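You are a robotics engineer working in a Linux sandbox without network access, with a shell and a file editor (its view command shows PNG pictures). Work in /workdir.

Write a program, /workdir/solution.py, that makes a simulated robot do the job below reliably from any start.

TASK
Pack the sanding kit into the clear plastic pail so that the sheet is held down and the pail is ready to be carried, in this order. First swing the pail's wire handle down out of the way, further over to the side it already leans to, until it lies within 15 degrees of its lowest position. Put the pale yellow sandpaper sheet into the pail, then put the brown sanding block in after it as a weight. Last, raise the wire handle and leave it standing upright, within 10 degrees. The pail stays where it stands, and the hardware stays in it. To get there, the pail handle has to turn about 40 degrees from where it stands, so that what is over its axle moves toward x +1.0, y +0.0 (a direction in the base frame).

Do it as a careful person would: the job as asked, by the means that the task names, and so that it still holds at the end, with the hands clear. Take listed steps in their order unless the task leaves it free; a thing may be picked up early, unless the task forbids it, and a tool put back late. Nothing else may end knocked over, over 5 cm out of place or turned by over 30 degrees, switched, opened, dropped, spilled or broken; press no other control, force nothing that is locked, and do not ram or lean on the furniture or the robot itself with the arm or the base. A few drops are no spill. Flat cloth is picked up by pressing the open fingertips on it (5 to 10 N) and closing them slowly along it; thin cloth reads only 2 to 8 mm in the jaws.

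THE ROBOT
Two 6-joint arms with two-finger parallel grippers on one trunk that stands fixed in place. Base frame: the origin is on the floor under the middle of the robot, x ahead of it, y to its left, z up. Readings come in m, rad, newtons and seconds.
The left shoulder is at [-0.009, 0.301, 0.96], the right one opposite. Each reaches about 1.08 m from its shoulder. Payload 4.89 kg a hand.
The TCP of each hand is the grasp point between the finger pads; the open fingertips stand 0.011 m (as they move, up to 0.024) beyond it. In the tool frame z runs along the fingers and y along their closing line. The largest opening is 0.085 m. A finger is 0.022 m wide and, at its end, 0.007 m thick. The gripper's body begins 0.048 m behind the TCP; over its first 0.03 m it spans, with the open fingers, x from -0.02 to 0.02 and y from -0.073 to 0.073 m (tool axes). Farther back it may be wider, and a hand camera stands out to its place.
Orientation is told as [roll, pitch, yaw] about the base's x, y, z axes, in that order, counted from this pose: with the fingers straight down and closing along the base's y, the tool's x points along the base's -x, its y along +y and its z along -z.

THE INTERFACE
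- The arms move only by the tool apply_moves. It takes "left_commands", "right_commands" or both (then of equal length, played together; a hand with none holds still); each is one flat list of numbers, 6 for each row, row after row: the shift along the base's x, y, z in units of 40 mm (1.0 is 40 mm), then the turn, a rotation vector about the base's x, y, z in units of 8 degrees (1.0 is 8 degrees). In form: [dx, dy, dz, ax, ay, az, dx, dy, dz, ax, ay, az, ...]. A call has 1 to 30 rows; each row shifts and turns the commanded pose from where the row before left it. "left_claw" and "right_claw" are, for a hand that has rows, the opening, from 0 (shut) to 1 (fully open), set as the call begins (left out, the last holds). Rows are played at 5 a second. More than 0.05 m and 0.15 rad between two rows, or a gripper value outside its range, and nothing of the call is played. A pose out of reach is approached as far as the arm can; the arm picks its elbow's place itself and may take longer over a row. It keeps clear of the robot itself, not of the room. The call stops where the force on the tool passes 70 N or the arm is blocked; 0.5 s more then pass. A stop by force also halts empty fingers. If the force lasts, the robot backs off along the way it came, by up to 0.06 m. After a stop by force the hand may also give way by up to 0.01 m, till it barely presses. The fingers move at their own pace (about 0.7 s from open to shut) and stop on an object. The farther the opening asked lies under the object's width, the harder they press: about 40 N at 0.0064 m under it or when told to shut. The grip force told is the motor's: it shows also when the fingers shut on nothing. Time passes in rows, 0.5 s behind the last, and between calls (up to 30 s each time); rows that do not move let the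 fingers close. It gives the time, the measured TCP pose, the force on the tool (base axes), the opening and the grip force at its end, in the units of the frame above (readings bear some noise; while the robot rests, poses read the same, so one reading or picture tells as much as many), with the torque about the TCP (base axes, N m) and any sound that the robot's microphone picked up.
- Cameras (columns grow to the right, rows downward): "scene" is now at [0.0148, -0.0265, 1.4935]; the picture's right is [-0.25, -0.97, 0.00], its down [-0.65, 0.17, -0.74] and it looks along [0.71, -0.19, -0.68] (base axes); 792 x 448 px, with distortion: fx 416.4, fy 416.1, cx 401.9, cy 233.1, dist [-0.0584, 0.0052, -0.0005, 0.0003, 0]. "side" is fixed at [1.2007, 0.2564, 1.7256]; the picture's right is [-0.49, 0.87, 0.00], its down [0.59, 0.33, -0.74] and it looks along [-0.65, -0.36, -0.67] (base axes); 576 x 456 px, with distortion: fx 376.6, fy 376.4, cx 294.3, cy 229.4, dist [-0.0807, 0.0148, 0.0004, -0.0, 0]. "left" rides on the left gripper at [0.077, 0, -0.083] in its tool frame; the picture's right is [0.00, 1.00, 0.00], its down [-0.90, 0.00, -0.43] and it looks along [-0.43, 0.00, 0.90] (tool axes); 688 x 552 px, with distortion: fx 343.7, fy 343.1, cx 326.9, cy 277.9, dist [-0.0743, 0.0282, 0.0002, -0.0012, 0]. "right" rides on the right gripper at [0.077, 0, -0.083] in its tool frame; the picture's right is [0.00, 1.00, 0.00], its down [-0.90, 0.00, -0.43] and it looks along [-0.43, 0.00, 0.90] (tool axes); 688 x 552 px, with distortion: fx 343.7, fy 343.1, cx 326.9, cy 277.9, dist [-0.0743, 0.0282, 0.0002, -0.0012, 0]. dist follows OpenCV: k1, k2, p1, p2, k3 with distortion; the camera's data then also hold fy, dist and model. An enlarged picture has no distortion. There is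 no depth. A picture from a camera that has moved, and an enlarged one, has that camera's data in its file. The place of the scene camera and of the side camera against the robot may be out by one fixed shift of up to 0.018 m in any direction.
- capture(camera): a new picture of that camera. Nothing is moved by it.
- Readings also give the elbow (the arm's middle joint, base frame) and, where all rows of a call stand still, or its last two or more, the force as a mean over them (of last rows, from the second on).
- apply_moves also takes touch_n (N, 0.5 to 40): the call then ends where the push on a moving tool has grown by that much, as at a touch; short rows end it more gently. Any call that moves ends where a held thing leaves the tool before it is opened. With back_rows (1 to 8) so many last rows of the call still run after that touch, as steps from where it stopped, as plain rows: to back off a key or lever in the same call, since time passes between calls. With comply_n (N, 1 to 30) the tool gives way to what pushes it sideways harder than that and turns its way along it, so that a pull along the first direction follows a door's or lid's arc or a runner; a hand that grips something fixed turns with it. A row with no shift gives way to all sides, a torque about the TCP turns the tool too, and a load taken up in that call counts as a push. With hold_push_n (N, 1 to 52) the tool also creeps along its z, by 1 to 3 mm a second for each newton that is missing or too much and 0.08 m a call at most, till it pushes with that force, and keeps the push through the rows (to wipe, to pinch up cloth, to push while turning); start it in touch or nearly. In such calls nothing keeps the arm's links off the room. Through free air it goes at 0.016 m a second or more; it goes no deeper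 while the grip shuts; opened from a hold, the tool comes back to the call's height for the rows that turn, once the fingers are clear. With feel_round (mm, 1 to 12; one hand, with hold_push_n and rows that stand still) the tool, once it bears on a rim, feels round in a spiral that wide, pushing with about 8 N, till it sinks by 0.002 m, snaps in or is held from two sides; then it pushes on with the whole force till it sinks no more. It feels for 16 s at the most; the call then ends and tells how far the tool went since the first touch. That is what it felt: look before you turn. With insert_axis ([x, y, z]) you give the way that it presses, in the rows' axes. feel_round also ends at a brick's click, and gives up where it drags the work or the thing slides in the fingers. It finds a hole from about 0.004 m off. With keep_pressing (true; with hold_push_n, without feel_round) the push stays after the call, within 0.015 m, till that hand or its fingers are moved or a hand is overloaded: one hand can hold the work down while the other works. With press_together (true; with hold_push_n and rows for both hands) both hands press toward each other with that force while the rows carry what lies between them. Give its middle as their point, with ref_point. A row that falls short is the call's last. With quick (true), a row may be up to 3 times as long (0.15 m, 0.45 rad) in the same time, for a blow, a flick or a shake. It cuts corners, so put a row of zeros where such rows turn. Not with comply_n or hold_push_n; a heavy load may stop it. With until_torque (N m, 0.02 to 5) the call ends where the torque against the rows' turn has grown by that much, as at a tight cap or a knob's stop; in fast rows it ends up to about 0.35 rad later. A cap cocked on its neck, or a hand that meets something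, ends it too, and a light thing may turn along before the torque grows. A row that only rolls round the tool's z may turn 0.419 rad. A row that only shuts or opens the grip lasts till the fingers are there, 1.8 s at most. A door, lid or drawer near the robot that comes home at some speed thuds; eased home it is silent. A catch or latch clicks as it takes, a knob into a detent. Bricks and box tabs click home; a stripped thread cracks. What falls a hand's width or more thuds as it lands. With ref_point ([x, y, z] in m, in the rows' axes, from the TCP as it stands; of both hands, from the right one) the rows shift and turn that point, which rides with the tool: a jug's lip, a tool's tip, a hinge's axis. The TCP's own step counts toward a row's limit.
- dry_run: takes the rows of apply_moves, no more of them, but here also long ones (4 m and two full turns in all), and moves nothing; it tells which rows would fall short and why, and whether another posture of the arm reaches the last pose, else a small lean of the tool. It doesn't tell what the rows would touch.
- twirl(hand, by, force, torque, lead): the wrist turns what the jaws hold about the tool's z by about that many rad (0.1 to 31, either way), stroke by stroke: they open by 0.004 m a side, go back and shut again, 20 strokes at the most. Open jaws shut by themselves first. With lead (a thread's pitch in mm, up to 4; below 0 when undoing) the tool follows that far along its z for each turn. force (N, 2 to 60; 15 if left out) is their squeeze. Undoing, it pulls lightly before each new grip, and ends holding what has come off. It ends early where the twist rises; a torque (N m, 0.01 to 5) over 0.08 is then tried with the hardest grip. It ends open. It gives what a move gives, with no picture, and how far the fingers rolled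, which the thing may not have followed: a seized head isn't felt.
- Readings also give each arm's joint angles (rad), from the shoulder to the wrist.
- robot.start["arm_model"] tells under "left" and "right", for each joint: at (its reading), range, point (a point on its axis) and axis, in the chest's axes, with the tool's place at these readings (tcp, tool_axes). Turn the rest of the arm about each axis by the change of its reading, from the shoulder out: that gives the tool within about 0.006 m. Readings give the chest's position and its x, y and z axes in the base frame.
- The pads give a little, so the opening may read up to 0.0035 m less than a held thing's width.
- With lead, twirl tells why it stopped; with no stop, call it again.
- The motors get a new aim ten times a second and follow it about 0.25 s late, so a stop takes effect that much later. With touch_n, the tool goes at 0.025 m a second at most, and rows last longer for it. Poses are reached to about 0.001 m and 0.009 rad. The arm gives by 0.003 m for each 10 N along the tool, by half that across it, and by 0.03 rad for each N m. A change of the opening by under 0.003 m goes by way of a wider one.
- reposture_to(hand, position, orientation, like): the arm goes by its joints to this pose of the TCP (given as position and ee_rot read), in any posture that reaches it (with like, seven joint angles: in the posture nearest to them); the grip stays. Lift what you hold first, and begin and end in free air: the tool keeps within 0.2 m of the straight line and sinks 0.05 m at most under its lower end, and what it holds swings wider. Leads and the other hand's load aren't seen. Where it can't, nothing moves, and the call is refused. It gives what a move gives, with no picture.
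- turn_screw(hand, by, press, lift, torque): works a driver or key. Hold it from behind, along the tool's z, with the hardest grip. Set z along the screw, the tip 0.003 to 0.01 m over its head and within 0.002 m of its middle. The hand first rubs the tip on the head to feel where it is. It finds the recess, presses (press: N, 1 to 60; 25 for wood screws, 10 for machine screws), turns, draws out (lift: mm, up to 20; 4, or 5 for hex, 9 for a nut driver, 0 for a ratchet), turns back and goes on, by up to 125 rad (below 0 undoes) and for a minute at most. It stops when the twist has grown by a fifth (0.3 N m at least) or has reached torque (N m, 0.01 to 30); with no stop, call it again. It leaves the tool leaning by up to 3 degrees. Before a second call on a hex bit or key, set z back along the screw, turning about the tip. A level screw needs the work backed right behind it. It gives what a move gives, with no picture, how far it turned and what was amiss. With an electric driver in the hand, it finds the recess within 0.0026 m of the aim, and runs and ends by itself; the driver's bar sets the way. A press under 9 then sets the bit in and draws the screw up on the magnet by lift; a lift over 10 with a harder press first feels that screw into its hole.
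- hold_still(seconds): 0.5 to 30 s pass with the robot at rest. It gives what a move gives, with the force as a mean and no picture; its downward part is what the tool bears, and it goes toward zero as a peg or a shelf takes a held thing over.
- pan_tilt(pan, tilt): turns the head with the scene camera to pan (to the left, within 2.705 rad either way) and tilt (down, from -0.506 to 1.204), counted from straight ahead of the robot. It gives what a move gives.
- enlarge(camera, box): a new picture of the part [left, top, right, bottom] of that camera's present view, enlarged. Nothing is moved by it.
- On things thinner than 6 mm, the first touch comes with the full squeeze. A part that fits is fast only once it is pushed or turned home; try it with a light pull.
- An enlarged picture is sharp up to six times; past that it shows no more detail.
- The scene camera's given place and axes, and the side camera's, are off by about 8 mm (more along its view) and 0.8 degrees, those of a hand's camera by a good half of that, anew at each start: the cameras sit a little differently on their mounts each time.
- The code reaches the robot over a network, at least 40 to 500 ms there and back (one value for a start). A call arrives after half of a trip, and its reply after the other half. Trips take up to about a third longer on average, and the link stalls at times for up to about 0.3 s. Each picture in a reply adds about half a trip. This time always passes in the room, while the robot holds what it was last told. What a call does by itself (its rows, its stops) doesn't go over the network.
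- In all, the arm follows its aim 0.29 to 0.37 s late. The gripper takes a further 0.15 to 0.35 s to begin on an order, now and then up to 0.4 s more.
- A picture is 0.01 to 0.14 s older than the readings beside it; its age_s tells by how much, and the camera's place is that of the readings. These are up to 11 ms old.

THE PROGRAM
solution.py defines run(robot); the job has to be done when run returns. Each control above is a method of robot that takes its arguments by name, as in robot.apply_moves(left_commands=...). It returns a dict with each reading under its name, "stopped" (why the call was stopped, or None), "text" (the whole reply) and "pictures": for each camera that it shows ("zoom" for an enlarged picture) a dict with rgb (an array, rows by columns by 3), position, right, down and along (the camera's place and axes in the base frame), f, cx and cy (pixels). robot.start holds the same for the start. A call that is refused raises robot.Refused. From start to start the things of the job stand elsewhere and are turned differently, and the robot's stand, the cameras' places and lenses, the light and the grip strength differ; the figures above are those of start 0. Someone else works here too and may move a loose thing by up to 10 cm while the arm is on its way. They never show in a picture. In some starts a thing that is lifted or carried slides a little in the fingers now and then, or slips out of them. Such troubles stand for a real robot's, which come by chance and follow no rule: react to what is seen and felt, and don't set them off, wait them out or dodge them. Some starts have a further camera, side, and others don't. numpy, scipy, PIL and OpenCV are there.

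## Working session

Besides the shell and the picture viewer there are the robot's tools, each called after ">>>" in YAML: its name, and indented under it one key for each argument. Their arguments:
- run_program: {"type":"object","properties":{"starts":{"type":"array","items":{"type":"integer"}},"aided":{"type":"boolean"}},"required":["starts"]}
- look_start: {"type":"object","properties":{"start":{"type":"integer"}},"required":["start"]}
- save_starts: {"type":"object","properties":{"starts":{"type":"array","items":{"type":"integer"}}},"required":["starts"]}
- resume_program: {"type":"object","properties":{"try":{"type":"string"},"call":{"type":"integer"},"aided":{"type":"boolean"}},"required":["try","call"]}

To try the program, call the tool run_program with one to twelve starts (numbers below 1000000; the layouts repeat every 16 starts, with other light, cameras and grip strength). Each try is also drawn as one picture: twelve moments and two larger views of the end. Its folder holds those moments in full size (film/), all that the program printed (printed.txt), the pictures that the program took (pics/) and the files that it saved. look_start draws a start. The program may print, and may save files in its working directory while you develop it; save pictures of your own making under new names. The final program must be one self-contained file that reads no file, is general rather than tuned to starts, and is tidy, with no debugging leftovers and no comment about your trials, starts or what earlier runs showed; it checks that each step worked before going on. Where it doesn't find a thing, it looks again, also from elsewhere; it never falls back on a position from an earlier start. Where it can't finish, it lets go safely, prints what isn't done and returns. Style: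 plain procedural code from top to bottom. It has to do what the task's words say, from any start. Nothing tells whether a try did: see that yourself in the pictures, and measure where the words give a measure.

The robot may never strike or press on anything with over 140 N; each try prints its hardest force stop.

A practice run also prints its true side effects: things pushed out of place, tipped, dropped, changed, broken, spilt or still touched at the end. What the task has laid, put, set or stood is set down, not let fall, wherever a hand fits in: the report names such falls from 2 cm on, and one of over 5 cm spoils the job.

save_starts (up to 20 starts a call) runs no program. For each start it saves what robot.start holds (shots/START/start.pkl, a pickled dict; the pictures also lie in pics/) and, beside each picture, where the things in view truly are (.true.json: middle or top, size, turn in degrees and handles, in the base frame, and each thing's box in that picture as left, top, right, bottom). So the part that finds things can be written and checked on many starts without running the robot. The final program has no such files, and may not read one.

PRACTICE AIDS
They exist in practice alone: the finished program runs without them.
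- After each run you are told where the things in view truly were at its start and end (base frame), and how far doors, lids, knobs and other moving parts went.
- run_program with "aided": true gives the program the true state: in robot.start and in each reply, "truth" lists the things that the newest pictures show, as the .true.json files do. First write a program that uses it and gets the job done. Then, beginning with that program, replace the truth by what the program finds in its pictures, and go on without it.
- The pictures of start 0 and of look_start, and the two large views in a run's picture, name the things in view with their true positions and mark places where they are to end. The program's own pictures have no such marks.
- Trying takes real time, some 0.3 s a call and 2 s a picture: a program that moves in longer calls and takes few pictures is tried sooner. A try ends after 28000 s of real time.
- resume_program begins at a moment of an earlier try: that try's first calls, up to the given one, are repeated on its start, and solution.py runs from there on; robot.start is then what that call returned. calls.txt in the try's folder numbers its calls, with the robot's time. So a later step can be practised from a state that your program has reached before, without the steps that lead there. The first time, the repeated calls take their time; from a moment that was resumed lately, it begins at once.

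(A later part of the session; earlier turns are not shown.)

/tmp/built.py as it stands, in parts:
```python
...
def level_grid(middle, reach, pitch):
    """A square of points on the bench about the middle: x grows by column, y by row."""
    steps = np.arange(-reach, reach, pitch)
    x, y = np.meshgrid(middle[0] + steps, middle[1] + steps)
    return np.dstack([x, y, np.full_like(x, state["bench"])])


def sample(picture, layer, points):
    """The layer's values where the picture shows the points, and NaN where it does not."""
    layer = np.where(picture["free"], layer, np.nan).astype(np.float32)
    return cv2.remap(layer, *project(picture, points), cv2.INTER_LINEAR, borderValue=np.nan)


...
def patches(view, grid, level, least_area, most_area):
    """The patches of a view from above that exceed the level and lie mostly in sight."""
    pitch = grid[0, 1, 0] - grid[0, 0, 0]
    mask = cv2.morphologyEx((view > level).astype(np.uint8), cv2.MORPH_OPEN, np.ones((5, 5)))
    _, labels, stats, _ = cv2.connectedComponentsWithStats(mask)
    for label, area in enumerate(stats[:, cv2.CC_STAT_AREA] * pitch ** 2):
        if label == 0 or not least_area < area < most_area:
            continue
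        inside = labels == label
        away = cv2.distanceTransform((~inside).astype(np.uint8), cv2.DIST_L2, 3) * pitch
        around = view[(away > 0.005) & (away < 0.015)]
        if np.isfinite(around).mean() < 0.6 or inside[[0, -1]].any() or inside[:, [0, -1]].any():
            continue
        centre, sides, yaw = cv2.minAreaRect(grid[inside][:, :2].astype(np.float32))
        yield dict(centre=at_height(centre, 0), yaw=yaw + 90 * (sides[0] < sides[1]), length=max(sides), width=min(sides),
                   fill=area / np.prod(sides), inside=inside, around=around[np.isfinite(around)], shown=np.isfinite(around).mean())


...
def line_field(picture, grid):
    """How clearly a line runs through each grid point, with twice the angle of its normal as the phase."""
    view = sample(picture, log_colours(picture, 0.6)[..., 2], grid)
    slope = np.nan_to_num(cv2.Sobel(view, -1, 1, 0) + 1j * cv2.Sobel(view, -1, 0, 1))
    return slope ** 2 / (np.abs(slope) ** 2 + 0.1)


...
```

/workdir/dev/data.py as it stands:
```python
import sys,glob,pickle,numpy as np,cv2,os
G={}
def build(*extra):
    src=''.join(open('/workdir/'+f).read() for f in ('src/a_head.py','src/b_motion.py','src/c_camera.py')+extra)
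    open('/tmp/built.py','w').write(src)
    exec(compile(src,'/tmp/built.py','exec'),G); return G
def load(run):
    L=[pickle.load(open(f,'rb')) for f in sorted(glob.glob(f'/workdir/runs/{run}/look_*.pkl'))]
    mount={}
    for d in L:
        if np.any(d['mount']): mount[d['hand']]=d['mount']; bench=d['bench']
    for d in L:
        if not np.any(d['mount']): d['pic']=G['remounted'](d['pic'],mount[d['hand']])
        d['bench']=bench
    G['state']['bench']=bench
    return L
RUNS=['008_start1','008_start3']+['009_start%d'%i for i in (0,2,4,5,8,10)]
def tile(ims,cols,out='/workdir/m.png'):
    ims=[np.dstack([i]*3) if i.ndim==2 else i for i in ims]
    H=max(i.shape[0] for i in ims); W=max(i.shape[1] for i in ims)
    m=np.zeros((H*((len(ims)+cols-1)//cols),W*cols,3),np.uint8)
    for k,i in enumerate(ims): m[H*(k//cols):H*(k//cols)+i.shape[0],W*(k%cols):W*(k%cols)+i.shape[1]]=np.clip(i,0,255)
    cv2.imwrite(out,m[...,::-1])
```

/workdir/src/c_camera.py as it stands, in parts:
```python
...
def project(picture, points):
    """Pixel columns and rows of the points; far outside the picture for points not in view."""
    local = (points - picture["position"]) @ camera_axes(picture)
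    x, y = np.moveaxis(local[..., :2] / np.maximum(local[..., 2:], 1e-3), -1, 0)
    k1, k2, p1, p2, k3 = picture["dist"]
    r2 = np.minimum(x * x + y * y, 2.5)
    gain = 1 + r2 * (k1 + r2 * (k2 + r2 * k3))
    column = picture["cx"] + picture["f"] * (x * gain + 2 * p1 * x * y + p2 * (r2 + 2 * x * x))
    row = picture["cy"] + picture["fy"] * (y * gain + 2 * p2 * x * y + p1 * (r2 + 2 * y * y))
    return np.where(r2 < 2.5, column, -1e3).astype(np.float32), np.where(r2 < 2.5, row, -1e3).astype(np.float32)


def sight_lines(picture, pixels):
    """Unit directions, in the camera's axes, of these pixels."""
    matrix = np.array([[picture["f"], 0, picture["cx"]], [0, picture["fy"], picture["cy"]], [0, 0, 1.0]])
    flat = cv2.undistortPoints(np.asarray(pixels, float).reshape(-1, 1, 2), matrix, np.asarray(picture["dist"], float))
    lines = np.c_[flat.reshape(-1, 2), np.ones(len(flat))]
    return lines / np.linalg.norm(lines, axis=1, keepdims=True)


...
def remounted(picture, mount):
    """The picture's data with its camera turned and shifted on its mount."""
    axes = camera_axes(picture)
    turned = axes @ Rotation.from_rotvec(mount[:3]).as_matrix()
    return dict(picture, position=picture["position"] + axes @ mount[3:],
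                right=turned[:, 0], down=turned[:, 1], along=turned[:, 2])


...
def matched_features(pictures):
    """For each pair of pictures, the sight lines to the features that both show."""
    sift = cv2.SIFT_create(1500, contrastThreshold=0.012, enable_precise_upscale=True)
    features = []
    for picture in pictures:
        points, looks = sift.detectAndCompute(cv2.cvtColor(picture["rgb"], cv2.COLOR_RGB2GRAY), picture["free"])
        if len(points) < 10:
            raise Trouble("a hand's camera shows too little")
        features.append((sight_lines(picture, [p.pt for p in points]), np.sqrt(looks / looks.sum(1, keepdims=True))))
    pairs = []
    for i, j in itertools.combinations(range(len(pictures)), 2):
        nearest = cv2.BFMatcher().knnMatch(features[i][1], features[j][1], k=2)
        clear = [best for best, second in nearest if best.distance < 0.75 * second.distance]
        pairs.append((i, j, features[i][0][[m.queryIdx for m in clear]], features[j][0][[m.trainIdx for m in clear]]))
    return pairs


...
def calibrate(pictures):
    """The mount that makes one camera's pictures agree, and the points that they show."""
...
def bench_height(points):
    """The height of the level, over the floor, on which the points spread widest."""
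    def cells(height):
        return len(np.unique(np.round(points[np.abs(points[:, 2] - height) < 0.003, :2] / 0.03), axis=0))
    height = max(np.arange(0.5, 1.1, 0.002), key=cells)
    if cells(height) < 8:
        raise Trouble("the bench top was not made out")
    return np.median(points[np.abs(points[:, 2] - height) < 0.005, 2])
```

```bash
cd /workdir && cat > src/a_head.py <<'EOF'
"""Pack the sanding kit into the pail: handle down, sheet in, block on it, handle up.

Lengths are in m and angles in degrees. A pose is [x, y, z, roll, pitch, yaw]; a hand's
camera sits on the side opposite to its yaw, and a positive pitch leans the hand that way.
"""
import itertools

import cv2
import numpy as np
from scipy.optimize import least_squares
from scipy.spatial.transform import Rotation

# The pail. Heights count from the bench; half sizes are along and across the handle's axle.
RIM, FLOOR, RIM_HEIGHT = np.array([0.124, 0.1065]), np.array([0.102, 0.085]), 0.2235
AXLE_HEIGHT, HANDLE_RADIUS, HANDLE_LOWEST = 0.200, 0.147, 80.0
SLEEVE_LENGTH, SLEEVE_WIDTH = 0.082, 0.012
OVER_RIM, OVER_HANDLE = 0.35, 0.42

# The things to pack, and the mixes of log red, green and blue that tell them from the bench.
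BLOCK = (0.11, 0.062, 0.03)
YELLOWNESS, BROWNNESS = np.float32([-2.3, 3.3, -1.0]), np.float32([1.0, -1.3, 0.3])

# The robot. The hand's outline is in tool axes: fingertips, knuckles, camera, box and wrist.
SIDE = {"left": 1, "right": -1}
FULL_OPENING = 0.085
ARM_SPAN, ARM_OFFSET, WRIST_LINK, TOOL_LENGTH = 0.809, 0.127, 0.100, 0.242
WRIST_TURN = 165.0
HAND_OUTLINE = np.array([[x, side * y, z] for side in (-1, 1) for x, y, z in (
    (-0.011, 0.052, 0.01), (0.011, 0.052, 0.01), (-0.02, 0.073, -0.05), (0.02, 0.073, -0.05),
    (0.098, 0.025, -0.076), (0.098, 0.025, -0.112), (-0.055, 0.03, -0.11),
    (-0.045, 0.045, -0.19), (0.045, 0.045, -0.19))])
FINGERS_DOWN = np.diag([-1.0, 1.0, -1.0])
UP = np.array([0.0, 0.0, 1.0])

ATTEMPTS = 6
state = {}


class Trouble(Exception):
    """A step did not go as planned."""
EOF
cat > src/b_motion.py <<'EOF'


# ---------------------------------------------------------------- poses and reach

def heading(angle):
    return np.array([np.cos(np.radians(angle)), np.sin(np.radians(angle)), 0.0])


def bearing(vector):
    return np.degrees(np.arctan2(vector[1], vector[0]))


def wrap(angle, period=360.0):
    return (angle + period / 2) % period - period / 2


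def apart(first, second):
    """The distance between two points as seen from above."""
    return np.hypot(first[0] - second[0], first[1] - second[1])


def at_height(point, height):
    """The point that lies so high above the bench, over or under the given one."""
    return np.array([point[0], point[1], state["bench"] + height])


def pose_at_height(pose, height):
    return np.r_[at_height(pose, height), pose[3:]]


def tool_axes(pose):
    return Rotation.from_euler("xyz", pose[3:], degrees=True).as_matrix() @ FINGERS_DOWN


def backed_off(pose, distance):
    return np.r_[pose[:3] - distance * tool_axes(pose)[:, 2], pose[3:]]


def tip_length(opening):
    """How far the fingertips stand beyond the TCP at this opening."""
    return 0.024 - 0.013 * (max(opening, 0) / FULL_OPENING) ** 2.3


def arm_bearing(hand, point):
    """The direction in which the arm lies when its wrist is over the point."""
    out = np.asarray(point[:2]) - state["shoulder"][hand][:2]
    return bearing(out) + SIDE[hand] * np.degrees(np.arcsin(min(1.0, ARM_OFFSET / np.linalg.norm(out))))


def wrist_yaw(hand, point, yaw):
    """The same yaw, counted from the middle of the wrist's range."""
    middle = arm_bearing(hand, point)
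    return middle + wrap(yaw - middle)


def in_reach(hand, pose):
    fingers = tool_axes(pose)[:, 2]
    wrist = pose[:3] - TOOL_LENGTH * fingers
    direction = arm_bearing(hand, wrist)
    link = np.cross(fingers, heading(direction + 90))
    forearm_end = wrist - WRIST_LINK * link / np.linalg.norm(link)
    span = np.sum((forearm_end - state["shoulder"][hand]) ** 2) - ARM_OFFSET ** 2
    return span <= ARM_SPAN ** 2 and abs(wrap(pose[5] - direction)) <= WRIST_TURN


def reaching(hand, pose, back=0.0):
    """The pose, backed off from its point and leaning outward no more than the arm's length asks for."""
    yaw = wrist_yaw(hand, pose, pose[5])
    out = heading(bearing(pose[:3] - state["shoulder"][hand]) - yaw)
    for lean in range(60):
        leaning = backed_off(np.r_[pose[:3], pose[3] + lean * out[1], pose[4] - lean * out[0], yaw], back)
        if in_reach(hand, leaning):
            return leaning
    raise Trouble("a place is out of the %s arm's reach" % hand)


# ---------------------------------------------------------------- moving

def pose_of(hand):
    point = np.array(state["reading"][hand + "_position"], float)
    roll, pitch, yaw = np.degrees(state["reading"][hand + "_ee_rot"])
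    return np.r_[point, roll, pitch, wrist_yaw(hand, point, yaw)]


def opening_of(hand):
    return state["reading"][hand + "_opening"]


def rows_through(poses, step):
    """The rows that lead from the first pose through all the others."""
    rows = []
    for start, end in zip(poses, poses[1:]):
        change = end - start
        count = int(max(np.linalg.norm(change[:3]) / step, np.abs(change[3:]).sum() / 8)) + 1
        for i in range(count):
            before, after = start + change * i / count, start + change * (i + 1) / count
            turn = Rotation.from_matrix(tool_axes(after) @ tool_axes(before).T).as_rotvec(degrees=True)
            rows.append(np.r_[change[:3] / count / 0.04, turn / 8])
    return rows


def play(robot, rows, opening=None, **options):
    """Play each hand's rows together; tell why they were stopped, if they were."""
    count = max(len(own) for own in rows.values())
    for first in range(0, count, 30):
        call = dict(options)
        for hand, own in rows.items():
            padded = own + [np.zeros(6)] * (count - len(own))
            call[hand + "_commands"] = np.ravel(padded[first:first + 30]).tolist()
            if opening is not None:
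                call[hand + "_claw"] = float(np.clip(opening / FULL_OPENING, 0, 1))
        try:
            state["reading"] = robot.apply_moves(**call)
        except robot.Refused as refusal:
            raise Trouble("a move was refused: %s" % refusal)
        if state["reading"]["stopped"]:
            return state["reading"]["stopped"]
    return None


def move(robot, hand, *poses, step=0.04, opening=None, within=0.006):
    """Go through the poses in free air and make sure that the hand arrives."""
    for way in (poses, poses[-1:]):
        stopped = play(robot, {hand: rows_through([pose_of(hand), *way], step)}, opening)
        miss = np.linalg.norm(pose_of(hand)[:3] - poses[-1][:3])
        if stopped or miss > 0.02:
            raise Trouble("the %s hand did not arrive: %s" % (hand, stopped or "it fell short"))
        if miss < within:
            return


def feel(robot, hand, pose, force):
    """Go slowly toward the pose, till the tool meets that force."""
    play(robot, {hand: rows_through([pose_of(hand), pose], 0.004)}, touch_n=force)


def set_opening(robot, hand, opening, **options):
    play(robot, {hand: [np.zeros(6)] * 2}, opening, **options)
    return opening_of(hand)


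def park(robot, hand):
    """Lift the hand over the height of the handle and draw it aside."""
    aside = at_height(state["shoulder"][hand] + [0.43, 0.15 * SIDE[hand], 0], OVER_HANDLE)
    if apart(pose_of(hand), aside) > 0.02:
        move(robot, hand, reaching(hand, pose_at_height(pose_of(hand), OVER_HANDLE)), np.r_[aside, 0, 0, 0])
EOF
cat > src/d_find.py <<'EOF'


# ---------------------------------------------------------------- finding things in pictures

def level_grid(middle, reach, pitch):
    """A square of points on the bench about the middle: x grows by column, y by row."""
    steps = np.arange(-reach, reach, pitch)
    x, y = np.meshgrid(middle[0] + steps, middle[1] + steps)
    return np.dstack([x, y, np.full_like(x, state["bench"])])


def sample(picture, layer, points):
    """The layer's values where the picture shows the points, and NaN where it does not."""
    layer = np.where(picture["free"], layer, np.nan).astype(np.float32)
    return cv2.remap(layer, *project(picture, points), cv2.INTER_LINEAR, borderValue=np.nan)


def log_colours(picture, blur):
    return np.log(cv2.GaussianBlur(picture["rgb"].astype(np.float32), (0, 0), blur) + 4)


def patches(view, grid, level, least_area, most_area):
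    """The patches of a view from above that exceed the level and lie mostly in sight."""
    pitch = grid[0, 1, 0] - grid[0, 0, 0]
    mask = cv2.morphologyEx((view > level).astype(np.uint8), cv2.MORPH_OPEN, np.ones((5, 5)))
    _, labels, stats, _ = cv2.connectedComponentsWithStats(mask)
    for label, area in enumerate(stats[:, cv2.CC_STAT_AREA] * pitch ** 2):
        if label == 0 or not least_area < area < most_area:
            continue
        inside = labels == label
        away = cv2.distanceTransform((~inside).astype(np.uint8), cv2.DIST_L2, 3) * pitch
        around = view[(away > 0.005) & (away < 0.015)]
        if np.isfinite(around).mean() < 0.5 or inside[[0, -1]].any() or inside[:, [0, -1]].any():
            continue
        centre, sides, yaw = cv2.minAreaRect(grid[inside][:, :2].astype(np.float32))
        yield dict(centre=at_height(centre, 0), yaw=yaw + 90 * (sides[0] < sides[1]), length=max(sides),
                   width=min(sides), fill=area / np.prod(sides), own=view[inside], around=around[np.isfinite(around)])


def see_sheet(picture, middle, reach):
    """The even, pale yellow patches of about the sheet's size, flat or creased, each with a score."""
    grid = level_grid(middle, reach, 0.002)
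    view = sample(picture, log_colours(picture, 2.0) @ YELLOWNESS, grid)
    if np.isfinite(view).sum() < 1000:
        return
    for level in np.nanmedian(view) + np.arange(0.0, 0.11, 0.006):
        for patch in patches(view, grid, level, 0.0035, 0.02):
            tint = np.median(patch["own"])
            contrast = tint - np.percentile(patch["around"], 75)
            cut_at_edge = abs(level - (tint + np.median(patch["around"])) / 2) < 0.008
            sized = 0.095 < patch["length"] < 0.18 and patch["width"] < 0.14
            if cut_at_edge and sized and contrast > 0.025 and patch["own"].std() < 0.025 and patch["fill"] > 0.6:
                yield dict(patch, score=patch["fill"] * min(contrast / 0.04, 1))


def see_block(picture, middle, reach):
    """The brown patches that fit the block's foot, whichever face it lies on, each with a score."""
    grid = level_grid(middle, reach, 0.002)
    brown = log_colours(picture, 1.0) @ BROWNNESS
    foot = sample(picture, brown, grid)
    if np.isfinite(foot).sum() < 1000:
        return
    bench = np.nanmedian(foot)
    for length, width, tall in (BLOCK, (BLOCK[0], BLOCK[2], BLOCK[1]), (BLOCK[1], BLOCK[2], BLOCK[0])):
        column = np.minimum(foot, sample(picture, brown, grid + tall * UP)) - bench
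        for patch in patches(column, grid, 0.065, 0.5 * length * width, 1.7 * length * width):
            score = patch["fill"] - (abs(patch["length"] - length) + abs(patch["width"] - width)) / 0.08
            if 0.095 < np.median(patch["own"]) < 0.185 and score > 0.4:
                yield dict(patch, size=(length, width, tall), score=score)


def best_of(found):
    return max(found, key=lambda thing: thing["score"], default=None)


def agreed_on(see, pictures):
    """The thing that the most pictures, two at least, show at the same place on the bench."""
    sightings = [list(see(picture, state["middle"], 0.55)) for picture in pictures]
    agreed = []
    for thing in itertools.chain(*sightings):
        others = [best_of(other for other in found if apart(other["centre"], thing["centre"]) < 0.02)
                  for found in sightings]
        scores = [other["score"] for other in others if other]
        if len(scores) >= 2:
            agreed.append(dict(thing, score=sum(scores) + 3 * thing["score"]))
    return best_of(agreed)


def line_field(picture, grid):
    """How clearly a line runs through each grid point, with twice the angle of its normal as the phase."""
    view = sample(picture, log_colours(picture, 0.6)[..., 2], grid)
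    slope = np.nan_to_num(cv2.Sobel(view, -1, 1, 0) + 1j * cv2.Sobel(view, -1, 0, 1))
    return slope ** 2 / (np.abs(slope) ** 2 + 0.1)


def rim_template(axle, half, pitch):
    """The line field of the rim's four straight sides, with the pail's axle in this direction."""
    template = np.zeros((2 * half + 1, 2 * half + 1, 2), np.float32)
    for normal, (out, side) in zip(axle + np.arange(0, 360, 90), [RIM, RIM[::-1]] * 2):
        ends = [out * heading(normal) + sign * (side - 0.035) * heading(normal + 90) for sign in (-1, 1)]
        first, last = (np.round(16 * (end[:2] / pitch + half)).astype(int).tolist() for end in ends)
        line = cv2.line(np.zeros(template.shape[:2], np.uint8), first, last, 255, 1, cv2.LINE_AA, shift=4)
        template += line[..., None] / line.sum() / 4 * heading(2 * normal)[:2]
    return template


def see_pail(pictures, middle, reach, axle=0.0):
    """The pail's middle and axle direction that fit its rim in the pictures best, with a score."""
    pail = dict(centre=middle, axle=axle)
    for reach, pitch, turns in ((reach, 0.003, np.arange(-90, 90, 3)), (0.008, 0.001, np.arange(-2.5, 2.6, 0.5))):
        half = int(0.17 / pitch)
        grid = level_grid(pail["centre"], reach + 0.17, pitch) + RIM_HEIGHT * UP
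        field = sum(line_field(picture, grid) for picture in pictures) / len(pictures)
        field = cv2.GaussianBlur(np.dstack([field.real, field.imag]).astype(np.float32), (0, 0), 0.002 / pitch)
        fits = []
        for turned in pail["axle"] + turns:
            scores = cv2.matchTemplate(field, rim_template(turned, half, pitch), cv2.TM_CCORR)
            _, score, _, (column, row) = cv2.minMaxLoc(scores)
            fits.append(dict(centre=at_height(grid[row + half, column + half], 0), axle=turned, score=score))
        pail = best_of(fits)
    return pail


def sleeve_at(pail, angle):
    """The middle of the handle's sleeve at this angle; it leans to the right of the axle's direction."""
    out, up = heading(90 - angle)[:2]
    return at_height(pail["centre"], AXLE_HEIGHT) + HANDLE_RADIUS * (out * heading(pail["axle"] - 90) + up * UP)


def sleeve_scores(picture, pail, angles):
    """For each angle, how well the picture shows a white bar there that ends where the sleeve would."""
    middles = np.array([sleeve_at(pail, angle) for angle in angles])
    axle = heading(pail["axle"])
    along = np.r_[np.linspace(-0.4, 0.4, 12), -0.62, 0.62][:, None] * SLEEVE_LENGTH * axle
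    across = np.cross(axle, middles - picture["position"])
    across *= SLEEVE_WIDTH / np.linalg.norm(across, axis=1, keepdims=True)
    blue = log_colours(picture, 1.0)[..., 2]
    lines = [sample(picture, blue, (middles + offset * across)[:, None] + along) for offset in (-0.8, -0.2, 0.2, 0.8)]
    ridge = np.nan_to_num(np.clip(np.minimum(lines[1] - lines[0], lines[2] - lines[3]), -0.1, 0.4))
    return ridge[:, :-2].mean(1) - 0.5 * np.maximum(ridge[:, -2:], 0).mean(1)


def see_handle(pictures, pail):
    """The handle's angle that all the pictures agree on, or None."""
    angles = np.arange(-HANDLE_LOWEST - 4, HANDLE_LOWEST + 4.1, 0.5)
    scores = np.array([sleeve_scores(picture, pail, angles) for picture in pictures])
    best = np.argmax(scores.mean(0) + scores.min(0))
    nearby = scores[:, np.abs(angles - angles[best]) <= 3]
    return float(np.clip(angles[best], -HANDLE_LOWEST, HANDLE_LOWEST)) if nearby.max(1).min() > 0.06 else None
EOF
cat > src/e_task.py <<'EOF'


# ---------------------------------------------------------------- looking around

def look_around(robot, shift=(0.0, 0.0)):
    """Pictures of the bench from four places with each hand; the shift is forward and outward."""
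    pictures = {hand: [] for hand in SIDE}
    for x, y, pitch, yaw in ((0.45, 0.20, -15, 0), (0.56, 0.28, 18, 0), (0.55, 0.32, -5, -60), (0.56, 0.16, 15, 60)):
        rows = {}
        for hand, side in SIDE.items():
            place = state["chest"] + [x + shift[0], side * (y + shift[1]), 0.385]
            rows[hand] = rows_through([pose_of(hand), reaching(hand, np.r_[place, 0, pitch, side * yaw])], 0.04)
        stopped = play(robot, rows, FULL_OPENING)
        if stopped:
            raise Trouble("looking around was stopped: %s" % stopped)
        for hand in SIDE:
            pictures[hand].append(look(robot, hand))
    return pictures


def survey(robot):
    """Look around, find how the hands' cameras sit and how high the bench is, and give the pictures."""
    pictures = {hand: [look(robot, hand)] for hand in SIDE}
    for shift in LOOKOUT_SHIFTS:
        for hand, new in look_around(robot, shift).items():
            pictures[hand] += new
        mounts, points = zip(*[calibrate(pictures[hand]) for hand in SIDE])
        state["bench"] = bench_height(np.concatenate(points))
        if state["bench"] is not None and min(map(len, points)) > 60:
            state["mount"] = dict(zip(SIDE, mounts))
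            return [remounted(picture, state["mount"][hand]) for hand in SIDE for picture in pictures[hand]]
    raise Trouble("the bench was not made out")


def search(robot, name, find, pictures):
    """What the finder makes of these pictures or, failing that, of new ones from other places."""
    thing = find(pictures) if pictures else None
    for shift in LOOKOUT_SHIFTS:
        if thing is None:
            for hand in SIDE:
                park(robot, hand)
            thing = find(sum(look_around(robot, shift).values(), []))
    if thing is None:
        raise Trouble("the %s was not found" % name)
    return thing


def find_pail(pictures):
    pail = see_pail(pictures, state["middle"], 0.45)
    return pail if pail["score"] > 0.18 else None


def take_hand(robot, hand):
    """Give this hand the room to work by drawing the other one aside."""
    park(robot, "left" if hand == "right" else "right")
    return hand


# ---------------------------------------------------------------- the pail and its handle

def in_pail_axes(pail, points):
    return (points - pail["centre"]) @ np.c_[heading(pail["axle"]), heading(pail["axle"] - 90), UP]


def in_pail(pail, point):
    return bool(np.all(np.abs(in_pail_axes(pail, point)[:2]) < FLOOR))


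def clearance(pail, pose):
    """The room between a hand that comes down to this pose and the pail, with its handle down."""
    local = in_pail_axes(pail, pose[:3] + HAND_OUTLINE @ tool_axes(pose).T)
    local = local[local[:, 2] < RIM_HEIGHT + 0.015]
    if in_pail(pail, pose[:3]):
        return np.min(FLOOR + (RIM - FLOOR) * local[:, 2:] / RIM_HEIGHT - np.abs(local[:, :2]), initial=1.0)
    beyond = np.c_[np.abs(local[:, 0]) - RIM[0] - 0.008, -local[:, 1] - RIM[1], local[:, 1] - HANDLE_RADIUS - 0.006]
    return np.min(beyond.max(1), initial=1.0)


def axle_yaw(hand, pail):
    """The yaw at which the hand lies along the pail's axle, its camera toward the other arm."""
    wanted = arm_bearing(hand, pail["centre"]) + 105 * SIDE[hand]
    return wanted + wrap(pail["axle"] - wanted, 180)


def over_handle(hand, pail, aside):
    yaw = axle_yaw(hand, pail)
    point = at_height(pail["centre"], OVER_HANDLE) + 0.03 * heading(yaw) + aside * heading(pail["axle"] - 90)
    return reaching(hand, np.r_[point, 0, 15, yaw])


def inspect_pail(robot, hand, pail):
    """Measure the pail's place and its handle's angle from two places over it; give the pictures."""
    for places in ((0.05, -0.07), (-0.03, 0.09), (0.02, -0.1)):
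        pictures = []
        for aside in sorted(places, key=lambda aside: apart(over_handle(hand, pail, aside), pose_of(hand))):
            move(robot, hand, over_handle(hand, pail, aside), opening=FULL_OPENING)
            pictures.append(look(robot, hand))
        seen = see_pail(pictures, pail["centre"], 0.13, pail["axle"])
        if seen["score"] > 0.3:
            pail.update(seen, angle=see_handle(pictures, seen))
            if pail["angle"] is not None:
                return pictures
    raise Trouble("the pail's handle was not made out")


def handle_arc(hand, pail, goal):
    """The poses in which the hand holds the sleeve and turns with it about the axle, up to the goal."""
    yaw = axle_yaw(hand, pail)
    roll_out = np.cos(np.radians(yaw - pail["axle"]))
    for slant in sorted(range(0, 76, 5), key=lambda slant: abs(slant - 50)):
        arc = [backed_off(np.r_[sleeve_at(pail, angle), roll_out * (angle - slant), 0, yaw], 0.009)
               for angle in np.linspace(pail["angle"], goal, int(abs(goal - pail["angle"]) / 4) + 2)]
        if all(in_reach(hand, pose) and in_reach(hand, backed_off(pose, 0.04)) for pose in arc):
            return arc
    raise Trouble("the handle's arc is out of reach")


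def turn_handle(robot, hand, pail, pictures, goal):
    """Take the sleeve lightly, turn it to the goal and draw the fingers off it."""
    move(robot, hand, backed_off(handle_arc(hand, pail, goal)[0], 0.04), opening=0.03)
    angle = see_handle(pictures + [look(robot, hand)], pail)
    if angle is not None and abs(angle - pail["angle"]) < 8:
        pail["angle"] = angle
        arc = handle_arc(hand, pail, goal)
        move(robot, hand, arc[0], step=0.01, within=0.002)
        if set_opening(robot, hand, SLEEVE_WIDTH - 0.0035) > SLEEVE_WIDTH - 0.002:
            play(robot, {hand: rows_through([pose_of(hand)] + arc[1:], 0.04)})
        set_opening(robot, hand, 0.03)
    move(robot, hand, backed_off(pose_of(hand), 0.045), step=0.015)


def swing_handle(robot, pail, goal, slack):
    """Bring the handle to the goal, which counts toward the side that it first leaned to."""
    hand = take_hand(robot, min(SIDE, key=lambda hand: apart(state["shoulder"][hand], pail["centre"])))
    for _ in range(ATTEMPTS):
        first_look = "angle" not in pail
        pictures = inspect_pail(robot, hand, pail)
        if first_look and pail["angle"] < 0:
            pail.update(axle=pail["axle"] + 180, angle=-pail["angle"])
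        if abs(pail["angle"] - goal) <= slack:
            return
        turn_handle(robot, hand, pail, pictures, goal)
    raise Trouble("the handle does not stay at %.0f degrees" % goal)


# ---------------------------------------------------------------- picking up

def best_grip(hand, pail, point, yaws, rolls, like):
    """The least leaning pose at the point that the arm reaches with the hand clear of the pail."""
    options = []
    for (yaw, penalty), roll, pitch in itertools.product(yaws, rolls, range(-50, 51, 2)):
        pose = np.r_[point, roll, pitch, wrist_yaw(hand, point, yaw)]
        options.append((penalty + abs(pitch) + 2 * abs(roll) + 0.08 * abs(pose[5] - like), pose))
    for _, pose in sorted(options, key=lambda option: option[0]):
        reached = in_reach(hand, pose) and in_reach(hand, backed_off(pose, 0.016) + np.r_[0.015 * UP, 0, 0, 0])
        if reached and min(clearance(pail, backed_off(pose, back)) for back in (0.0, 0.06, 0.12, 0.18)) > 0.006:
            return pose
    raise Trouble("the %s hand has no room to grip" % hand)


def sheet_grip(hand, pail, sheet, like):
    yaws = [(sheet["yaw"] + 90 * quarter, 15 * (quarter % 2)) for quarter in range(4)]
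    return best_grip(hand, pail, sheet["centre"], yaws, [0], like)


def block_grip(hand, pail, block, like):
    yaws = [(block["yaw"] + 180 * half, 0) for half in range(2)]
    return best_grip(hand, pail, at_height(block["centre"], block["size"][2] - 0.007), yaws, range(-20, 21, 5), like)


def close_in(robot, hand, pail, thing, see, grip_for, near, opening):
    """Come down to the thing, looking as the hand goes, till a close look finds it where the hand aims."""
    aim, back = grip_for(hand, pail, thing, axle_yaw(hand, pail)), 0.32
    for _ in range(8):
        move(robot, hand, reaching(hand, aim, back), opening=opening)
        seen = best_of(see(look(robot, hand), thing["centre"], 0.24))
        if back > near and seen is None:
            break
        grip = grip_for(hand, pail, seen, aim[5]) if seen else None
        change = apart(grip, aim) + 0.001 * abs(grip[5] - aim[5]) if seen else np.inf
        if back == near and change < 0.008:
            return seen, grip
        if back == near and change > 0.025:
            back = 0.32
        else:
            thing, aim, back = seen, grip, near if change < 0.025 else back
    raise Trouble("it is not where it was")


def holds(hand):
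    """Whether the hand still has what it took."""
    held = state["held"].get(hand)
    return held is not None and held["least"] < opening_of(hand) < held["most"]


def pick_sheet(robot, hand, pail, sheet, attempt):
    """Press the parted fingertips on the sheet's middle and close them slowly along it."""
    span = min(0.048 + 0.008 * attempt, 0.07, sheet["width"] - 0.01)
    _, grip = close_in(robot, hand, pail, sheet, see_sheet, sheet_grip, 0.055, span)
    grip = backed_off(grip, 0.016)
    move(robot, hand, grip + np.r_[0.015 * UP, 0, 0, 0], step=0.015)
    feel(robot, hand, grip - np.r_[0.008 * UP, 0, 0, 0], 4)
    for opening in np.r_[np.arange(span - 0.012, 0.006, -0.012), 0]:
        set_opening(robot, hand, opening, hold_push_n=7)
    set_opening(robot, hand, 0)
    state["held"][hand] = dict(grip=grip, least=0.0007, most=0.009, release=0.055, lowest=0.042, touch=3)
    if opening_of(hand) > 0.009:
        raise Trouble("the fingers closed on something thicker than the sheet")


def pick_block(robot, hand, pail, block, attempt):
    """Take the block across its width, about its middle."""
    block, grip = close_in(robot, hand, pail, block, see_block, block_grip, 0.04, FULL_OPENING)
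    length, width, tall = block["size"]
    grip[:3] += (0, 0, 0.22, -0.22)[attempt % 4] * length * heading(block["yaw"])
    move(robot, hand, reaching(hand, grip, 0.04), within=0.002)
    feel(robot, hand, grip, 5)
    if pose_of(hand)[2] > grip[2] + 0.012:
        raise Trouble("the fingers met something on the way down")
    set_opening(robot, hand, width - 0.012)
    state["held"][hand] = dict(grip=grip, least=width - 0.008, most=width + 0.012, release=width + 0.014,
                               lowest=tall - 0.008, touch=5)


# ---------------------------------------------------------------- putting in

def shaft(hand, pail, spot, heights):
    """Poses over the spot, as near as the pail's walls allow; over the rim, the camera looks down."""
    yaw = axle_yaw(hand, pail)
    axes = np.c_[heading(yaw), heading(yaw + 90)]
    point = pail["centre"] + axes @ np.clip((spot - pail["centre"]) @ axes, [0.012, -0.008], [0.028, 0.008])
    return [reaching(hand, np.r_[at_height(point, height), 0, np.interp(height, [0.22, OVER_RIM], [0, 15]), yaw])
            for height in heights]


def carry(robot, hand, *poses, step):
    """Move with a load, and make sure that it comes along."""
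    move(robot, hand, *poses, step=step, within=0.004)
    if not holds(hand):
        raise Trouble("it is not in the fingers")


def put_in(robot, hand, pail, spot):
    """Carry the load over the rim, set it down on the spot, and give two pictures of the inside."""
    held = state["held"][hand]
    carry(robot, hand, reaching(hand, held["grip"], 0.055), step=0.02)
    here = pose_of(hand)
    way = [reaching(hand, held["grip"], 0.32)]
    if apart(here, pail["centre"]) > 0.29:
        beside = at_height(pail["centre"], OVER_RIM - 0.03) + 0.29 * heading(bearing(here[:3] - pail["centre"]))
        way = [reaching(hand, np.r_[beside, 0, 0, (here[5] + axle_yaw(hand, pail)) / 2])]
    carry(robot, hand, *way, *shaft(hand, pail, spot, [OVER_RIM]), step=0.035)
    for _ in range(2):
        seen = see_pail([look(robot, hand)], pail["centre"], 0.13, pail["axle"])
        if seen["score"] < 0.25:
            raise Trouble("the pail is not in sight")
        if apart(seen["centre"], pail["centre"]) < 0.008 and abs(seen["axle"] - pail["axle"]) < 4:
            break
        spot = spot + seen["centre"] - pail["centre"]
        pail.update(seen)
        carry(robot, hand, *shaft(hand, pail, spot, [OVER_RIM]), step=0.035)
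    carry(robot, hand, *shaft(hand, pail, spot, [0.28, 0.22, held["lowest"] + 0.07]), step=0.025)
    feel(robot, hand, *shaft(hand, pail, spot, [held["lowest"]]), held["touch"])
    if pose_of(hand)[2] > state["bench"] + held["lowest"] + 0.055:
        raise Trouble("it met something on the way down")
    set_opening(robot, hand, held["release"])
    del state["held"][hand]
    pictures = []
    for heights in ([0.1, 0.22, 0.26], [OVER_RIM]):
        move(robot, hand, *shaft(hand, pail, spot, heights), step=0.025)
        pictures.append(look(robot, hand))
    return pictures


def let_go(robot, hand):
    """Put back what the hand still holds, part its fingers and lift it clear."""
    if holds(hand):
        grip = state["held"][hand]["grip"]
        if apart(pose_of(hand), grip) > 0.06:
            move(robot, hand, reaching(hand, pose_at_height(pose_of(hand), OVER_RIM)), reaching(hand, grip, 0.32))
        move(robot, hand, reaching(hand, grip, 0.05), step=0.025)
        feel(robot, hand, grip, 4)
    state["held"].pop(hand, None)
    set_opening(robot, hand, min(opening_of(hand) + 0.014, FULL_OPENING))
    pose = pose_of(hand)
    if pose[2] < state["bench"] + 0.3:
        rise = (state["bench"] + 0.33 - pose[2]) / max(-tool_axes(pose)[2, 2], 0.7)
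        move(robot, hand, reaching(hand, pose, rise), step=0.025)


def pack(robot, pail, name, see, pick, pictures, sheet=None):
    """Get the thing into the pail, onto the sheet if one is given; give its place as last seen."""
    spot = sheet["centre"] if sheet else pail["centre"]
    for attempt in range(ATTEMPTS + 1):
        thing = search(robot, name, lambda pictures: agreed_on(see, pictures), pictures)
        if in_pail(pail, thing["centre"]) and (sheet is None or apart(thing["centre"], spot) < 0.045):
            return thing
        if attempt == ATTEMPTS:
            raise Trouble("the %s could not be put in place" % name)
        on_left = wrap(bearing(thing["centre"] - state["chest"]) - bearing(pail["centre"] - state["chest"])) > 0
        hand = take_hand(robot, "left" if on_left else "right")
        try:
            pick(robot, hand, pail, thing, attempt)
            pictures = put_in(robot, hand, pail, spot)
        except Trouble as trouble:
            print("Trying the %s again: %s" % (name, trouble))
            let_go(robot, hand)
            pictures = []


# ---------------------------------------------------------------- the job

def run(robot):
    chest = np.array(robot.start["chest position"], float)
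    state.update(reading=robot.start, chest=chest, middle=chest + [0.68, 0, 0], bench=None, held={},
                 shoulder={hand: chest + robot.start["arm_model"][hand]["point"][0] for hand in SIDE},
                 mount={hand: np.zeros(6) for hand in SIDE})
    to_do = ["swing the handle down", "put the sheet in", "put the block on it", "raise the handle"]
    try:
        pictures = survey(robot)
        pail = search(robot, "pail", find_pail, pictures)
        swing_handle(robot, pail, HANDLE_LOWEST - 2, 8)
        to_do.pop(0)
        sheet = pack(robot, pail, "sheet", see_sheet, pick_sheet, pictures)
        to_do.pop(0)
        pack(robot, pail, "block", see_block, pick_block, pictures, sheet)
        to_do.pop(0)
        swing_handle(robot, pail, 0, 5)
        to_do.pop(0)
    except Trouble as trouble:
        print("Stopping: %s." % trouble)
    for hand in SIDE if state["bench"] is not None else ():
        try:
            if to_do:
                let_go(robot, hand)
            park(robot, hand)
        except Trouble as trouble:
            print("The %s hand is not drawn clear: %s." % (hand, trouble))
    print("Not done: %s." % "; ".join(to_do) if to_do else "The kit is packed and the handle stands upright.")
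EOF
python - <<'EOF'
s=open('/workdir/src/a_head.py').read()
s=s.replace("ATTEMPTS = 6\n","LOOKOUT_SHIFTS = ((0.0, 0.0), (0.14, -0.02), (-0.08, 0.1))\nATTEMPTS = 6\n")
open('/workdir/src/a_head.py','w').write(s)
s=open('/workdir/src/c_camera.py').read()
s=s.replace('''        if len(points) < 10:
            raise Trouble("a hand's camera shows too little")
        features.append((sight_lines(picture, [p.pt for p in points]), np.sqrt(looks / looks.sum(1, keepdims=True))))
    pairs = []
    for i, j in itertools.combinations(range(len(pictures)), 2):
''','''        if len(points) >= 10:
            features[index] = sight_lines(picture, [p.pt for p in points]), np.sqrt(looks / looks.sum(1, keepdims=True))
    if len(features) < 2:
        raise Trouble("a hand's camera shows too little")
    pairs = []
    for i, j in itertools.combinations(features, 2):
''').replace('''    features = []
    for picture in pictures:
''','''    features = {}
    for index, picture in enumerate(pictures):
''').replace('''on which the points spread widest."""''','''on which the points spread widest, or None."""''').replace('''    if cells(height) < 8:
        raise Trouble("the bench top was not made out")
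    return np.median(points[np.abs(points[:, 2] - height) < 0.005, 2])''','''    return np.median(points[np.abs(points[:, 2] - height) < 0.005, 2]) if cells(height) >= 8 else None''')
open('/workdir/src/c_camera.py','w').write(s)
EOF
cat > dev/stubs.py <<'EOF'

import pickle, sys, time
TRUE = {}
LOG = []
class Spy:
    def __init__(self, robot):
        self.r = robot; self.start = robot.start; self.Refused = robot.Refused; self.log = open('log.txt', 'w'); self.n = 0
        self.learn(robot.start)
    def learn(self, reply):
        for t in reply.get('truth') or []:
            TRUE[t['name']] = t
    def __getattr__(self, name):
        def call(**kw):
            reply = getattr(self.r, name)(**kw)
            self.n += 1
            self.learn(reply)
            if name == 'apply_moves':
                h = 'left' if 'left_commands' in kw else 'right'
                f = sys._getframe(2)
                stop = reply['stopped'] or ''
                note('%3d t%.1f %s %s<%s n%d %s p%s r%s F%s o%.4f g%.0f %s %s' % (self.n, reply['time'], h[0], f.f_code.co_name, f.f_back.f_code.co_name, len(kw[h + '_commands']) // 6, {k[-6:]: round(v, 2) for k, v in kw.items() if 'commands' not in k} or '', reply[h + '_position'],
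                      np.round(np.degrees(reply[h + '_ee_rot']), 1).tolist(), reply[h + '_wrist_force'], reply[h + '_opening'], reply[h + '_gripper_force'], 'TOUCH' if 'changed by as much' in stop else stop, {k: v for k, v in reply.items() if 'sound' in k} or ''))
                if stop and 'changed by as much' not in stop: note(reply['text'][:900])
            return reply
        return call
def note(*a):
    with open('log.txt', 'a') as fh:
        fh.write(' '.join(map(str, a)) + '\n')
_print = print
def print(*a):
    _print(*a); note('PRINT', *a)
_look = look
def look(robot, hand):
    pic = _look(robot, hand)
    f = sys._getframe(1)
    tag = f.f_code.co_name + '<' + f.f_back.f_code.co_name
    n = len(LOG); LOG.append(tag)
    note('    look', n, hand, tag, {k[:9]: (t['centre'], t.get('now', t.get('yaw'))) for k, t in TRUE.items() if k[:4] in ('pail', 'sand', 'clea')})
    with open('look_%02d.pkl' % n, 'wb') as fh:
        pickle.dump(dict(pic=pic, tag=tag, hand=hand, truth=dict(TRUE), pose=pose_of(hand), opening=opening_of(hand), bench=state.get('bench'), mount=state['mount'][hand]), fh)
    return pic
def _spied(name, show):
    inner = globals()[name]
    def outer(*a, **k):
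        r = inner(*a, **k)
        if name in ('see_sheet', 'see_block'):
            r = list(r)
            if a[2] > 0.3: return r
        note('      ' + name, show(r))
        return r
    globals()[name] = outer
def _thing(t):
    return t and {k: np.round(v, 3).tolist() for k, v in t.items() if k not in ('own', 'around')}
_spied('see_sheet', lambda r: _thing(best_of(r)))
_spied('see_block', lambda r: _thing(best_of(r)))
_spied('agreed_on', _thing)
_spied('see_pail', _thing)
_spied('see_handle', str)
_spied('calibrate', lambda r: (np.round(r[0], 4).tolist(), len(r[1])))
_spied('bench_height', str)
_run = run
def run(robot):
    _run(Spy(robot))
EOF
cat > mk.sh <<'EOF'
#!/bin/sh
cd /workdir
cat src/a_head.py src/b_motion.py src/c_camera.py src/d_find.py src/e_task.py "$@" > solution.py
python -c "import ast;ast.parse(open('solution.py').read())"
EOF
chmod +x mk.sh; ./mk.sh dev/stubs.py; python -m pyflakes solution.py 2>&1 | head; wc solution.py
cat > dev/t6.py <<'EOF'
import sys,time; sys.path.insert(0,'dev')
from data import *
g=build('src/d_find.py','src/e_task.py'); st=g['state']
s=pickle.load(open('shots/0/start.pkl','rb')); chest=np.array(s['chest position'])
st.update(chest=chest,middle=chest+[.68,0,0],shoulder={h:chest+s['arm_model'][h]['point'][0] for h in g['SIDE']})
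np.set_printoptions(precision=3,suppress=True)
for run in RUNS:
    L=load(run); P=[d['pic'] for d in L[:10]]; T=L[9]['truth']; t=time.time()
    pail=g['find_pail'](P); sh=g['agreed_on'](g['see_sheet'],P); b=g['agreed_on'](g['see_block'],P)
    print(run,'%.1fs'%(time.time()-t),(pail['centre']-T['clear pail']['centre'])[:2],pail['axle'],'%.2f'%pail['score'],(sh['centre']-T['sandpaper sheet']['centre'])[:2],'%.0f %.1f'%(sh['yaw'],sh['score']),(b['centre']-T['sanding block']['centre'])[:2],'%.1f'%b['score'])
    pail['axle']=88.; pail['angle']=35
    y=g['axle_yaw']('left',pail)
    print('   ',y,g['sheet_grip']('left',pail,sh,y)[3:],g['reaching']('left',g['sheet_grip']('left',pail,sh,y),.32),g['block_grip']('left',pail,b,y)[3:],g['handle_arc']('right',pail,78)[0],[g['see_handle']([L[n]['pic'] for n in ns],pail) for ns in ([10,11],[12,20],[32,33],[34])])
EOF
python dev/t6.py
```

```text
python3.13: No module named pyflakes
  846  4864 40194 solution.py
008_start1 11.2s [ 0.002 -0.001] 88.0 0.29 [ 0.    -0.002] 118 9.1 [-0. -0.] 10.4
    88.0 [  0.     22.    117.646] [  0.87    0.13    1.191  -1.84   24.37  117.646] [  0.      0.    107.928] [  0.652  -0.249   1.228  30.      0.    -92.   ] [36.0, 80.0, 77.0, 0.0]
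008_start3 10.9s [-0.     0.001] -92.0 0.38 [0.003 0.002] 117 8.8 [0. 0.] 9.3
    88.0 [  0.      0.    116.565] [  0.826   0.146   1.212  -8.993   9.387 116.565] [  0.      0.    -10.305] [  0.6    -0.147   1.229  25.      0.    -92.   ] [36.0, 79.0, 80.0, 0.5]
009_start0 10.5s [0.001 0.001] 88.0 0.31 [0.002 0.001] 118 8.2 [-0.  0.] 11.9
    88.0 [  0.     22.    117.979] [  0.871   0.132   1.19   -1.833  24.375 117.979] [ 0.     0.    -4.086] [  0.651  -0.247   1.227  30.      0.    -92.   ] [36.5, 78.0, 77.5, -0.5]
009_start2 11.4s [0.001 0.002] 88.0 0.37 [0.    0.002] 118 9.7 [-0.     0.002] 11.0
    88.0 [  0.      4.    117.979] [  0.824   0.114   1.21   -6.962  12.516 117.979] [ 0.     0.    31.264] [  0.602  -0.196   1.228  20.      0.    -92.   ] [35.0, 80.0, 80.0, -1.0]
009_start4 10.7s [0.001 0.   ] 88.0 0.37 [ 0.002 -0.001] 118 7.8 [0.001 0.001] 11.3
    88.0 [  0.      4.    118.443] [  0.825   0.112   1.21   -6.874  12.588 118.443] [  0.      0.    -16.858] [  0.602  -0.198   1.229  20.      0.    -92.   ] [35.0, 79.5, 80.0, 0.5]
009_start5 11.2s [0.001 0.001] 88.0 0.35 [0.001 0.001] 118 9.3 [0.001 0.001] 10.4
    88.0 [  0.      4.    118.301] [  0.824   0.113   1.21   -6.907  12.561 118.301] [ 0.     0.    78.111] [  0.602  -0.197   1.229  20.      0.    -92.   ] [35.0, 78.5, 78.0, 1.0]
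009_start8 9.3s [-0.  0.] 88.0 0.35 [ 0.    -0.001] 118 9.8 [-0.    -0.001] 11.0
    88.0 [  0.      4.    118.217] [  0.824   0.112   1.21   -6.906  12.562 118.217] [ 0.     0.    38.157] [  0.601  -0.198   1.229  20.      0.    -92.   ] [34.5, 80.0, 79.5, 0.5]
009_start10 8.0s [0.001 0.001] 88.0 0.37 [0.001 0.   ] 119 9.6 [-0.  0.] 9.3
    88.0 [  0.      0.    118.811] [  0.829   0.142   1.214  -7.928   9.008 118.811] [ 0.     0.    22.834] [  0.601  -0.147   1.229  25.      0.    -92.   ] [35.5, 80.0, 79.0, 1.0]
```

```bash
cd /workdir && sed -i 's/\[0.012, -0.008\], \[0.028, 0.008\]/[0.018, -0.008], [0.028, 0.008]/' src/e_task.py && ./mk.sh dev/stubs.py
```

```text
(no output)
```

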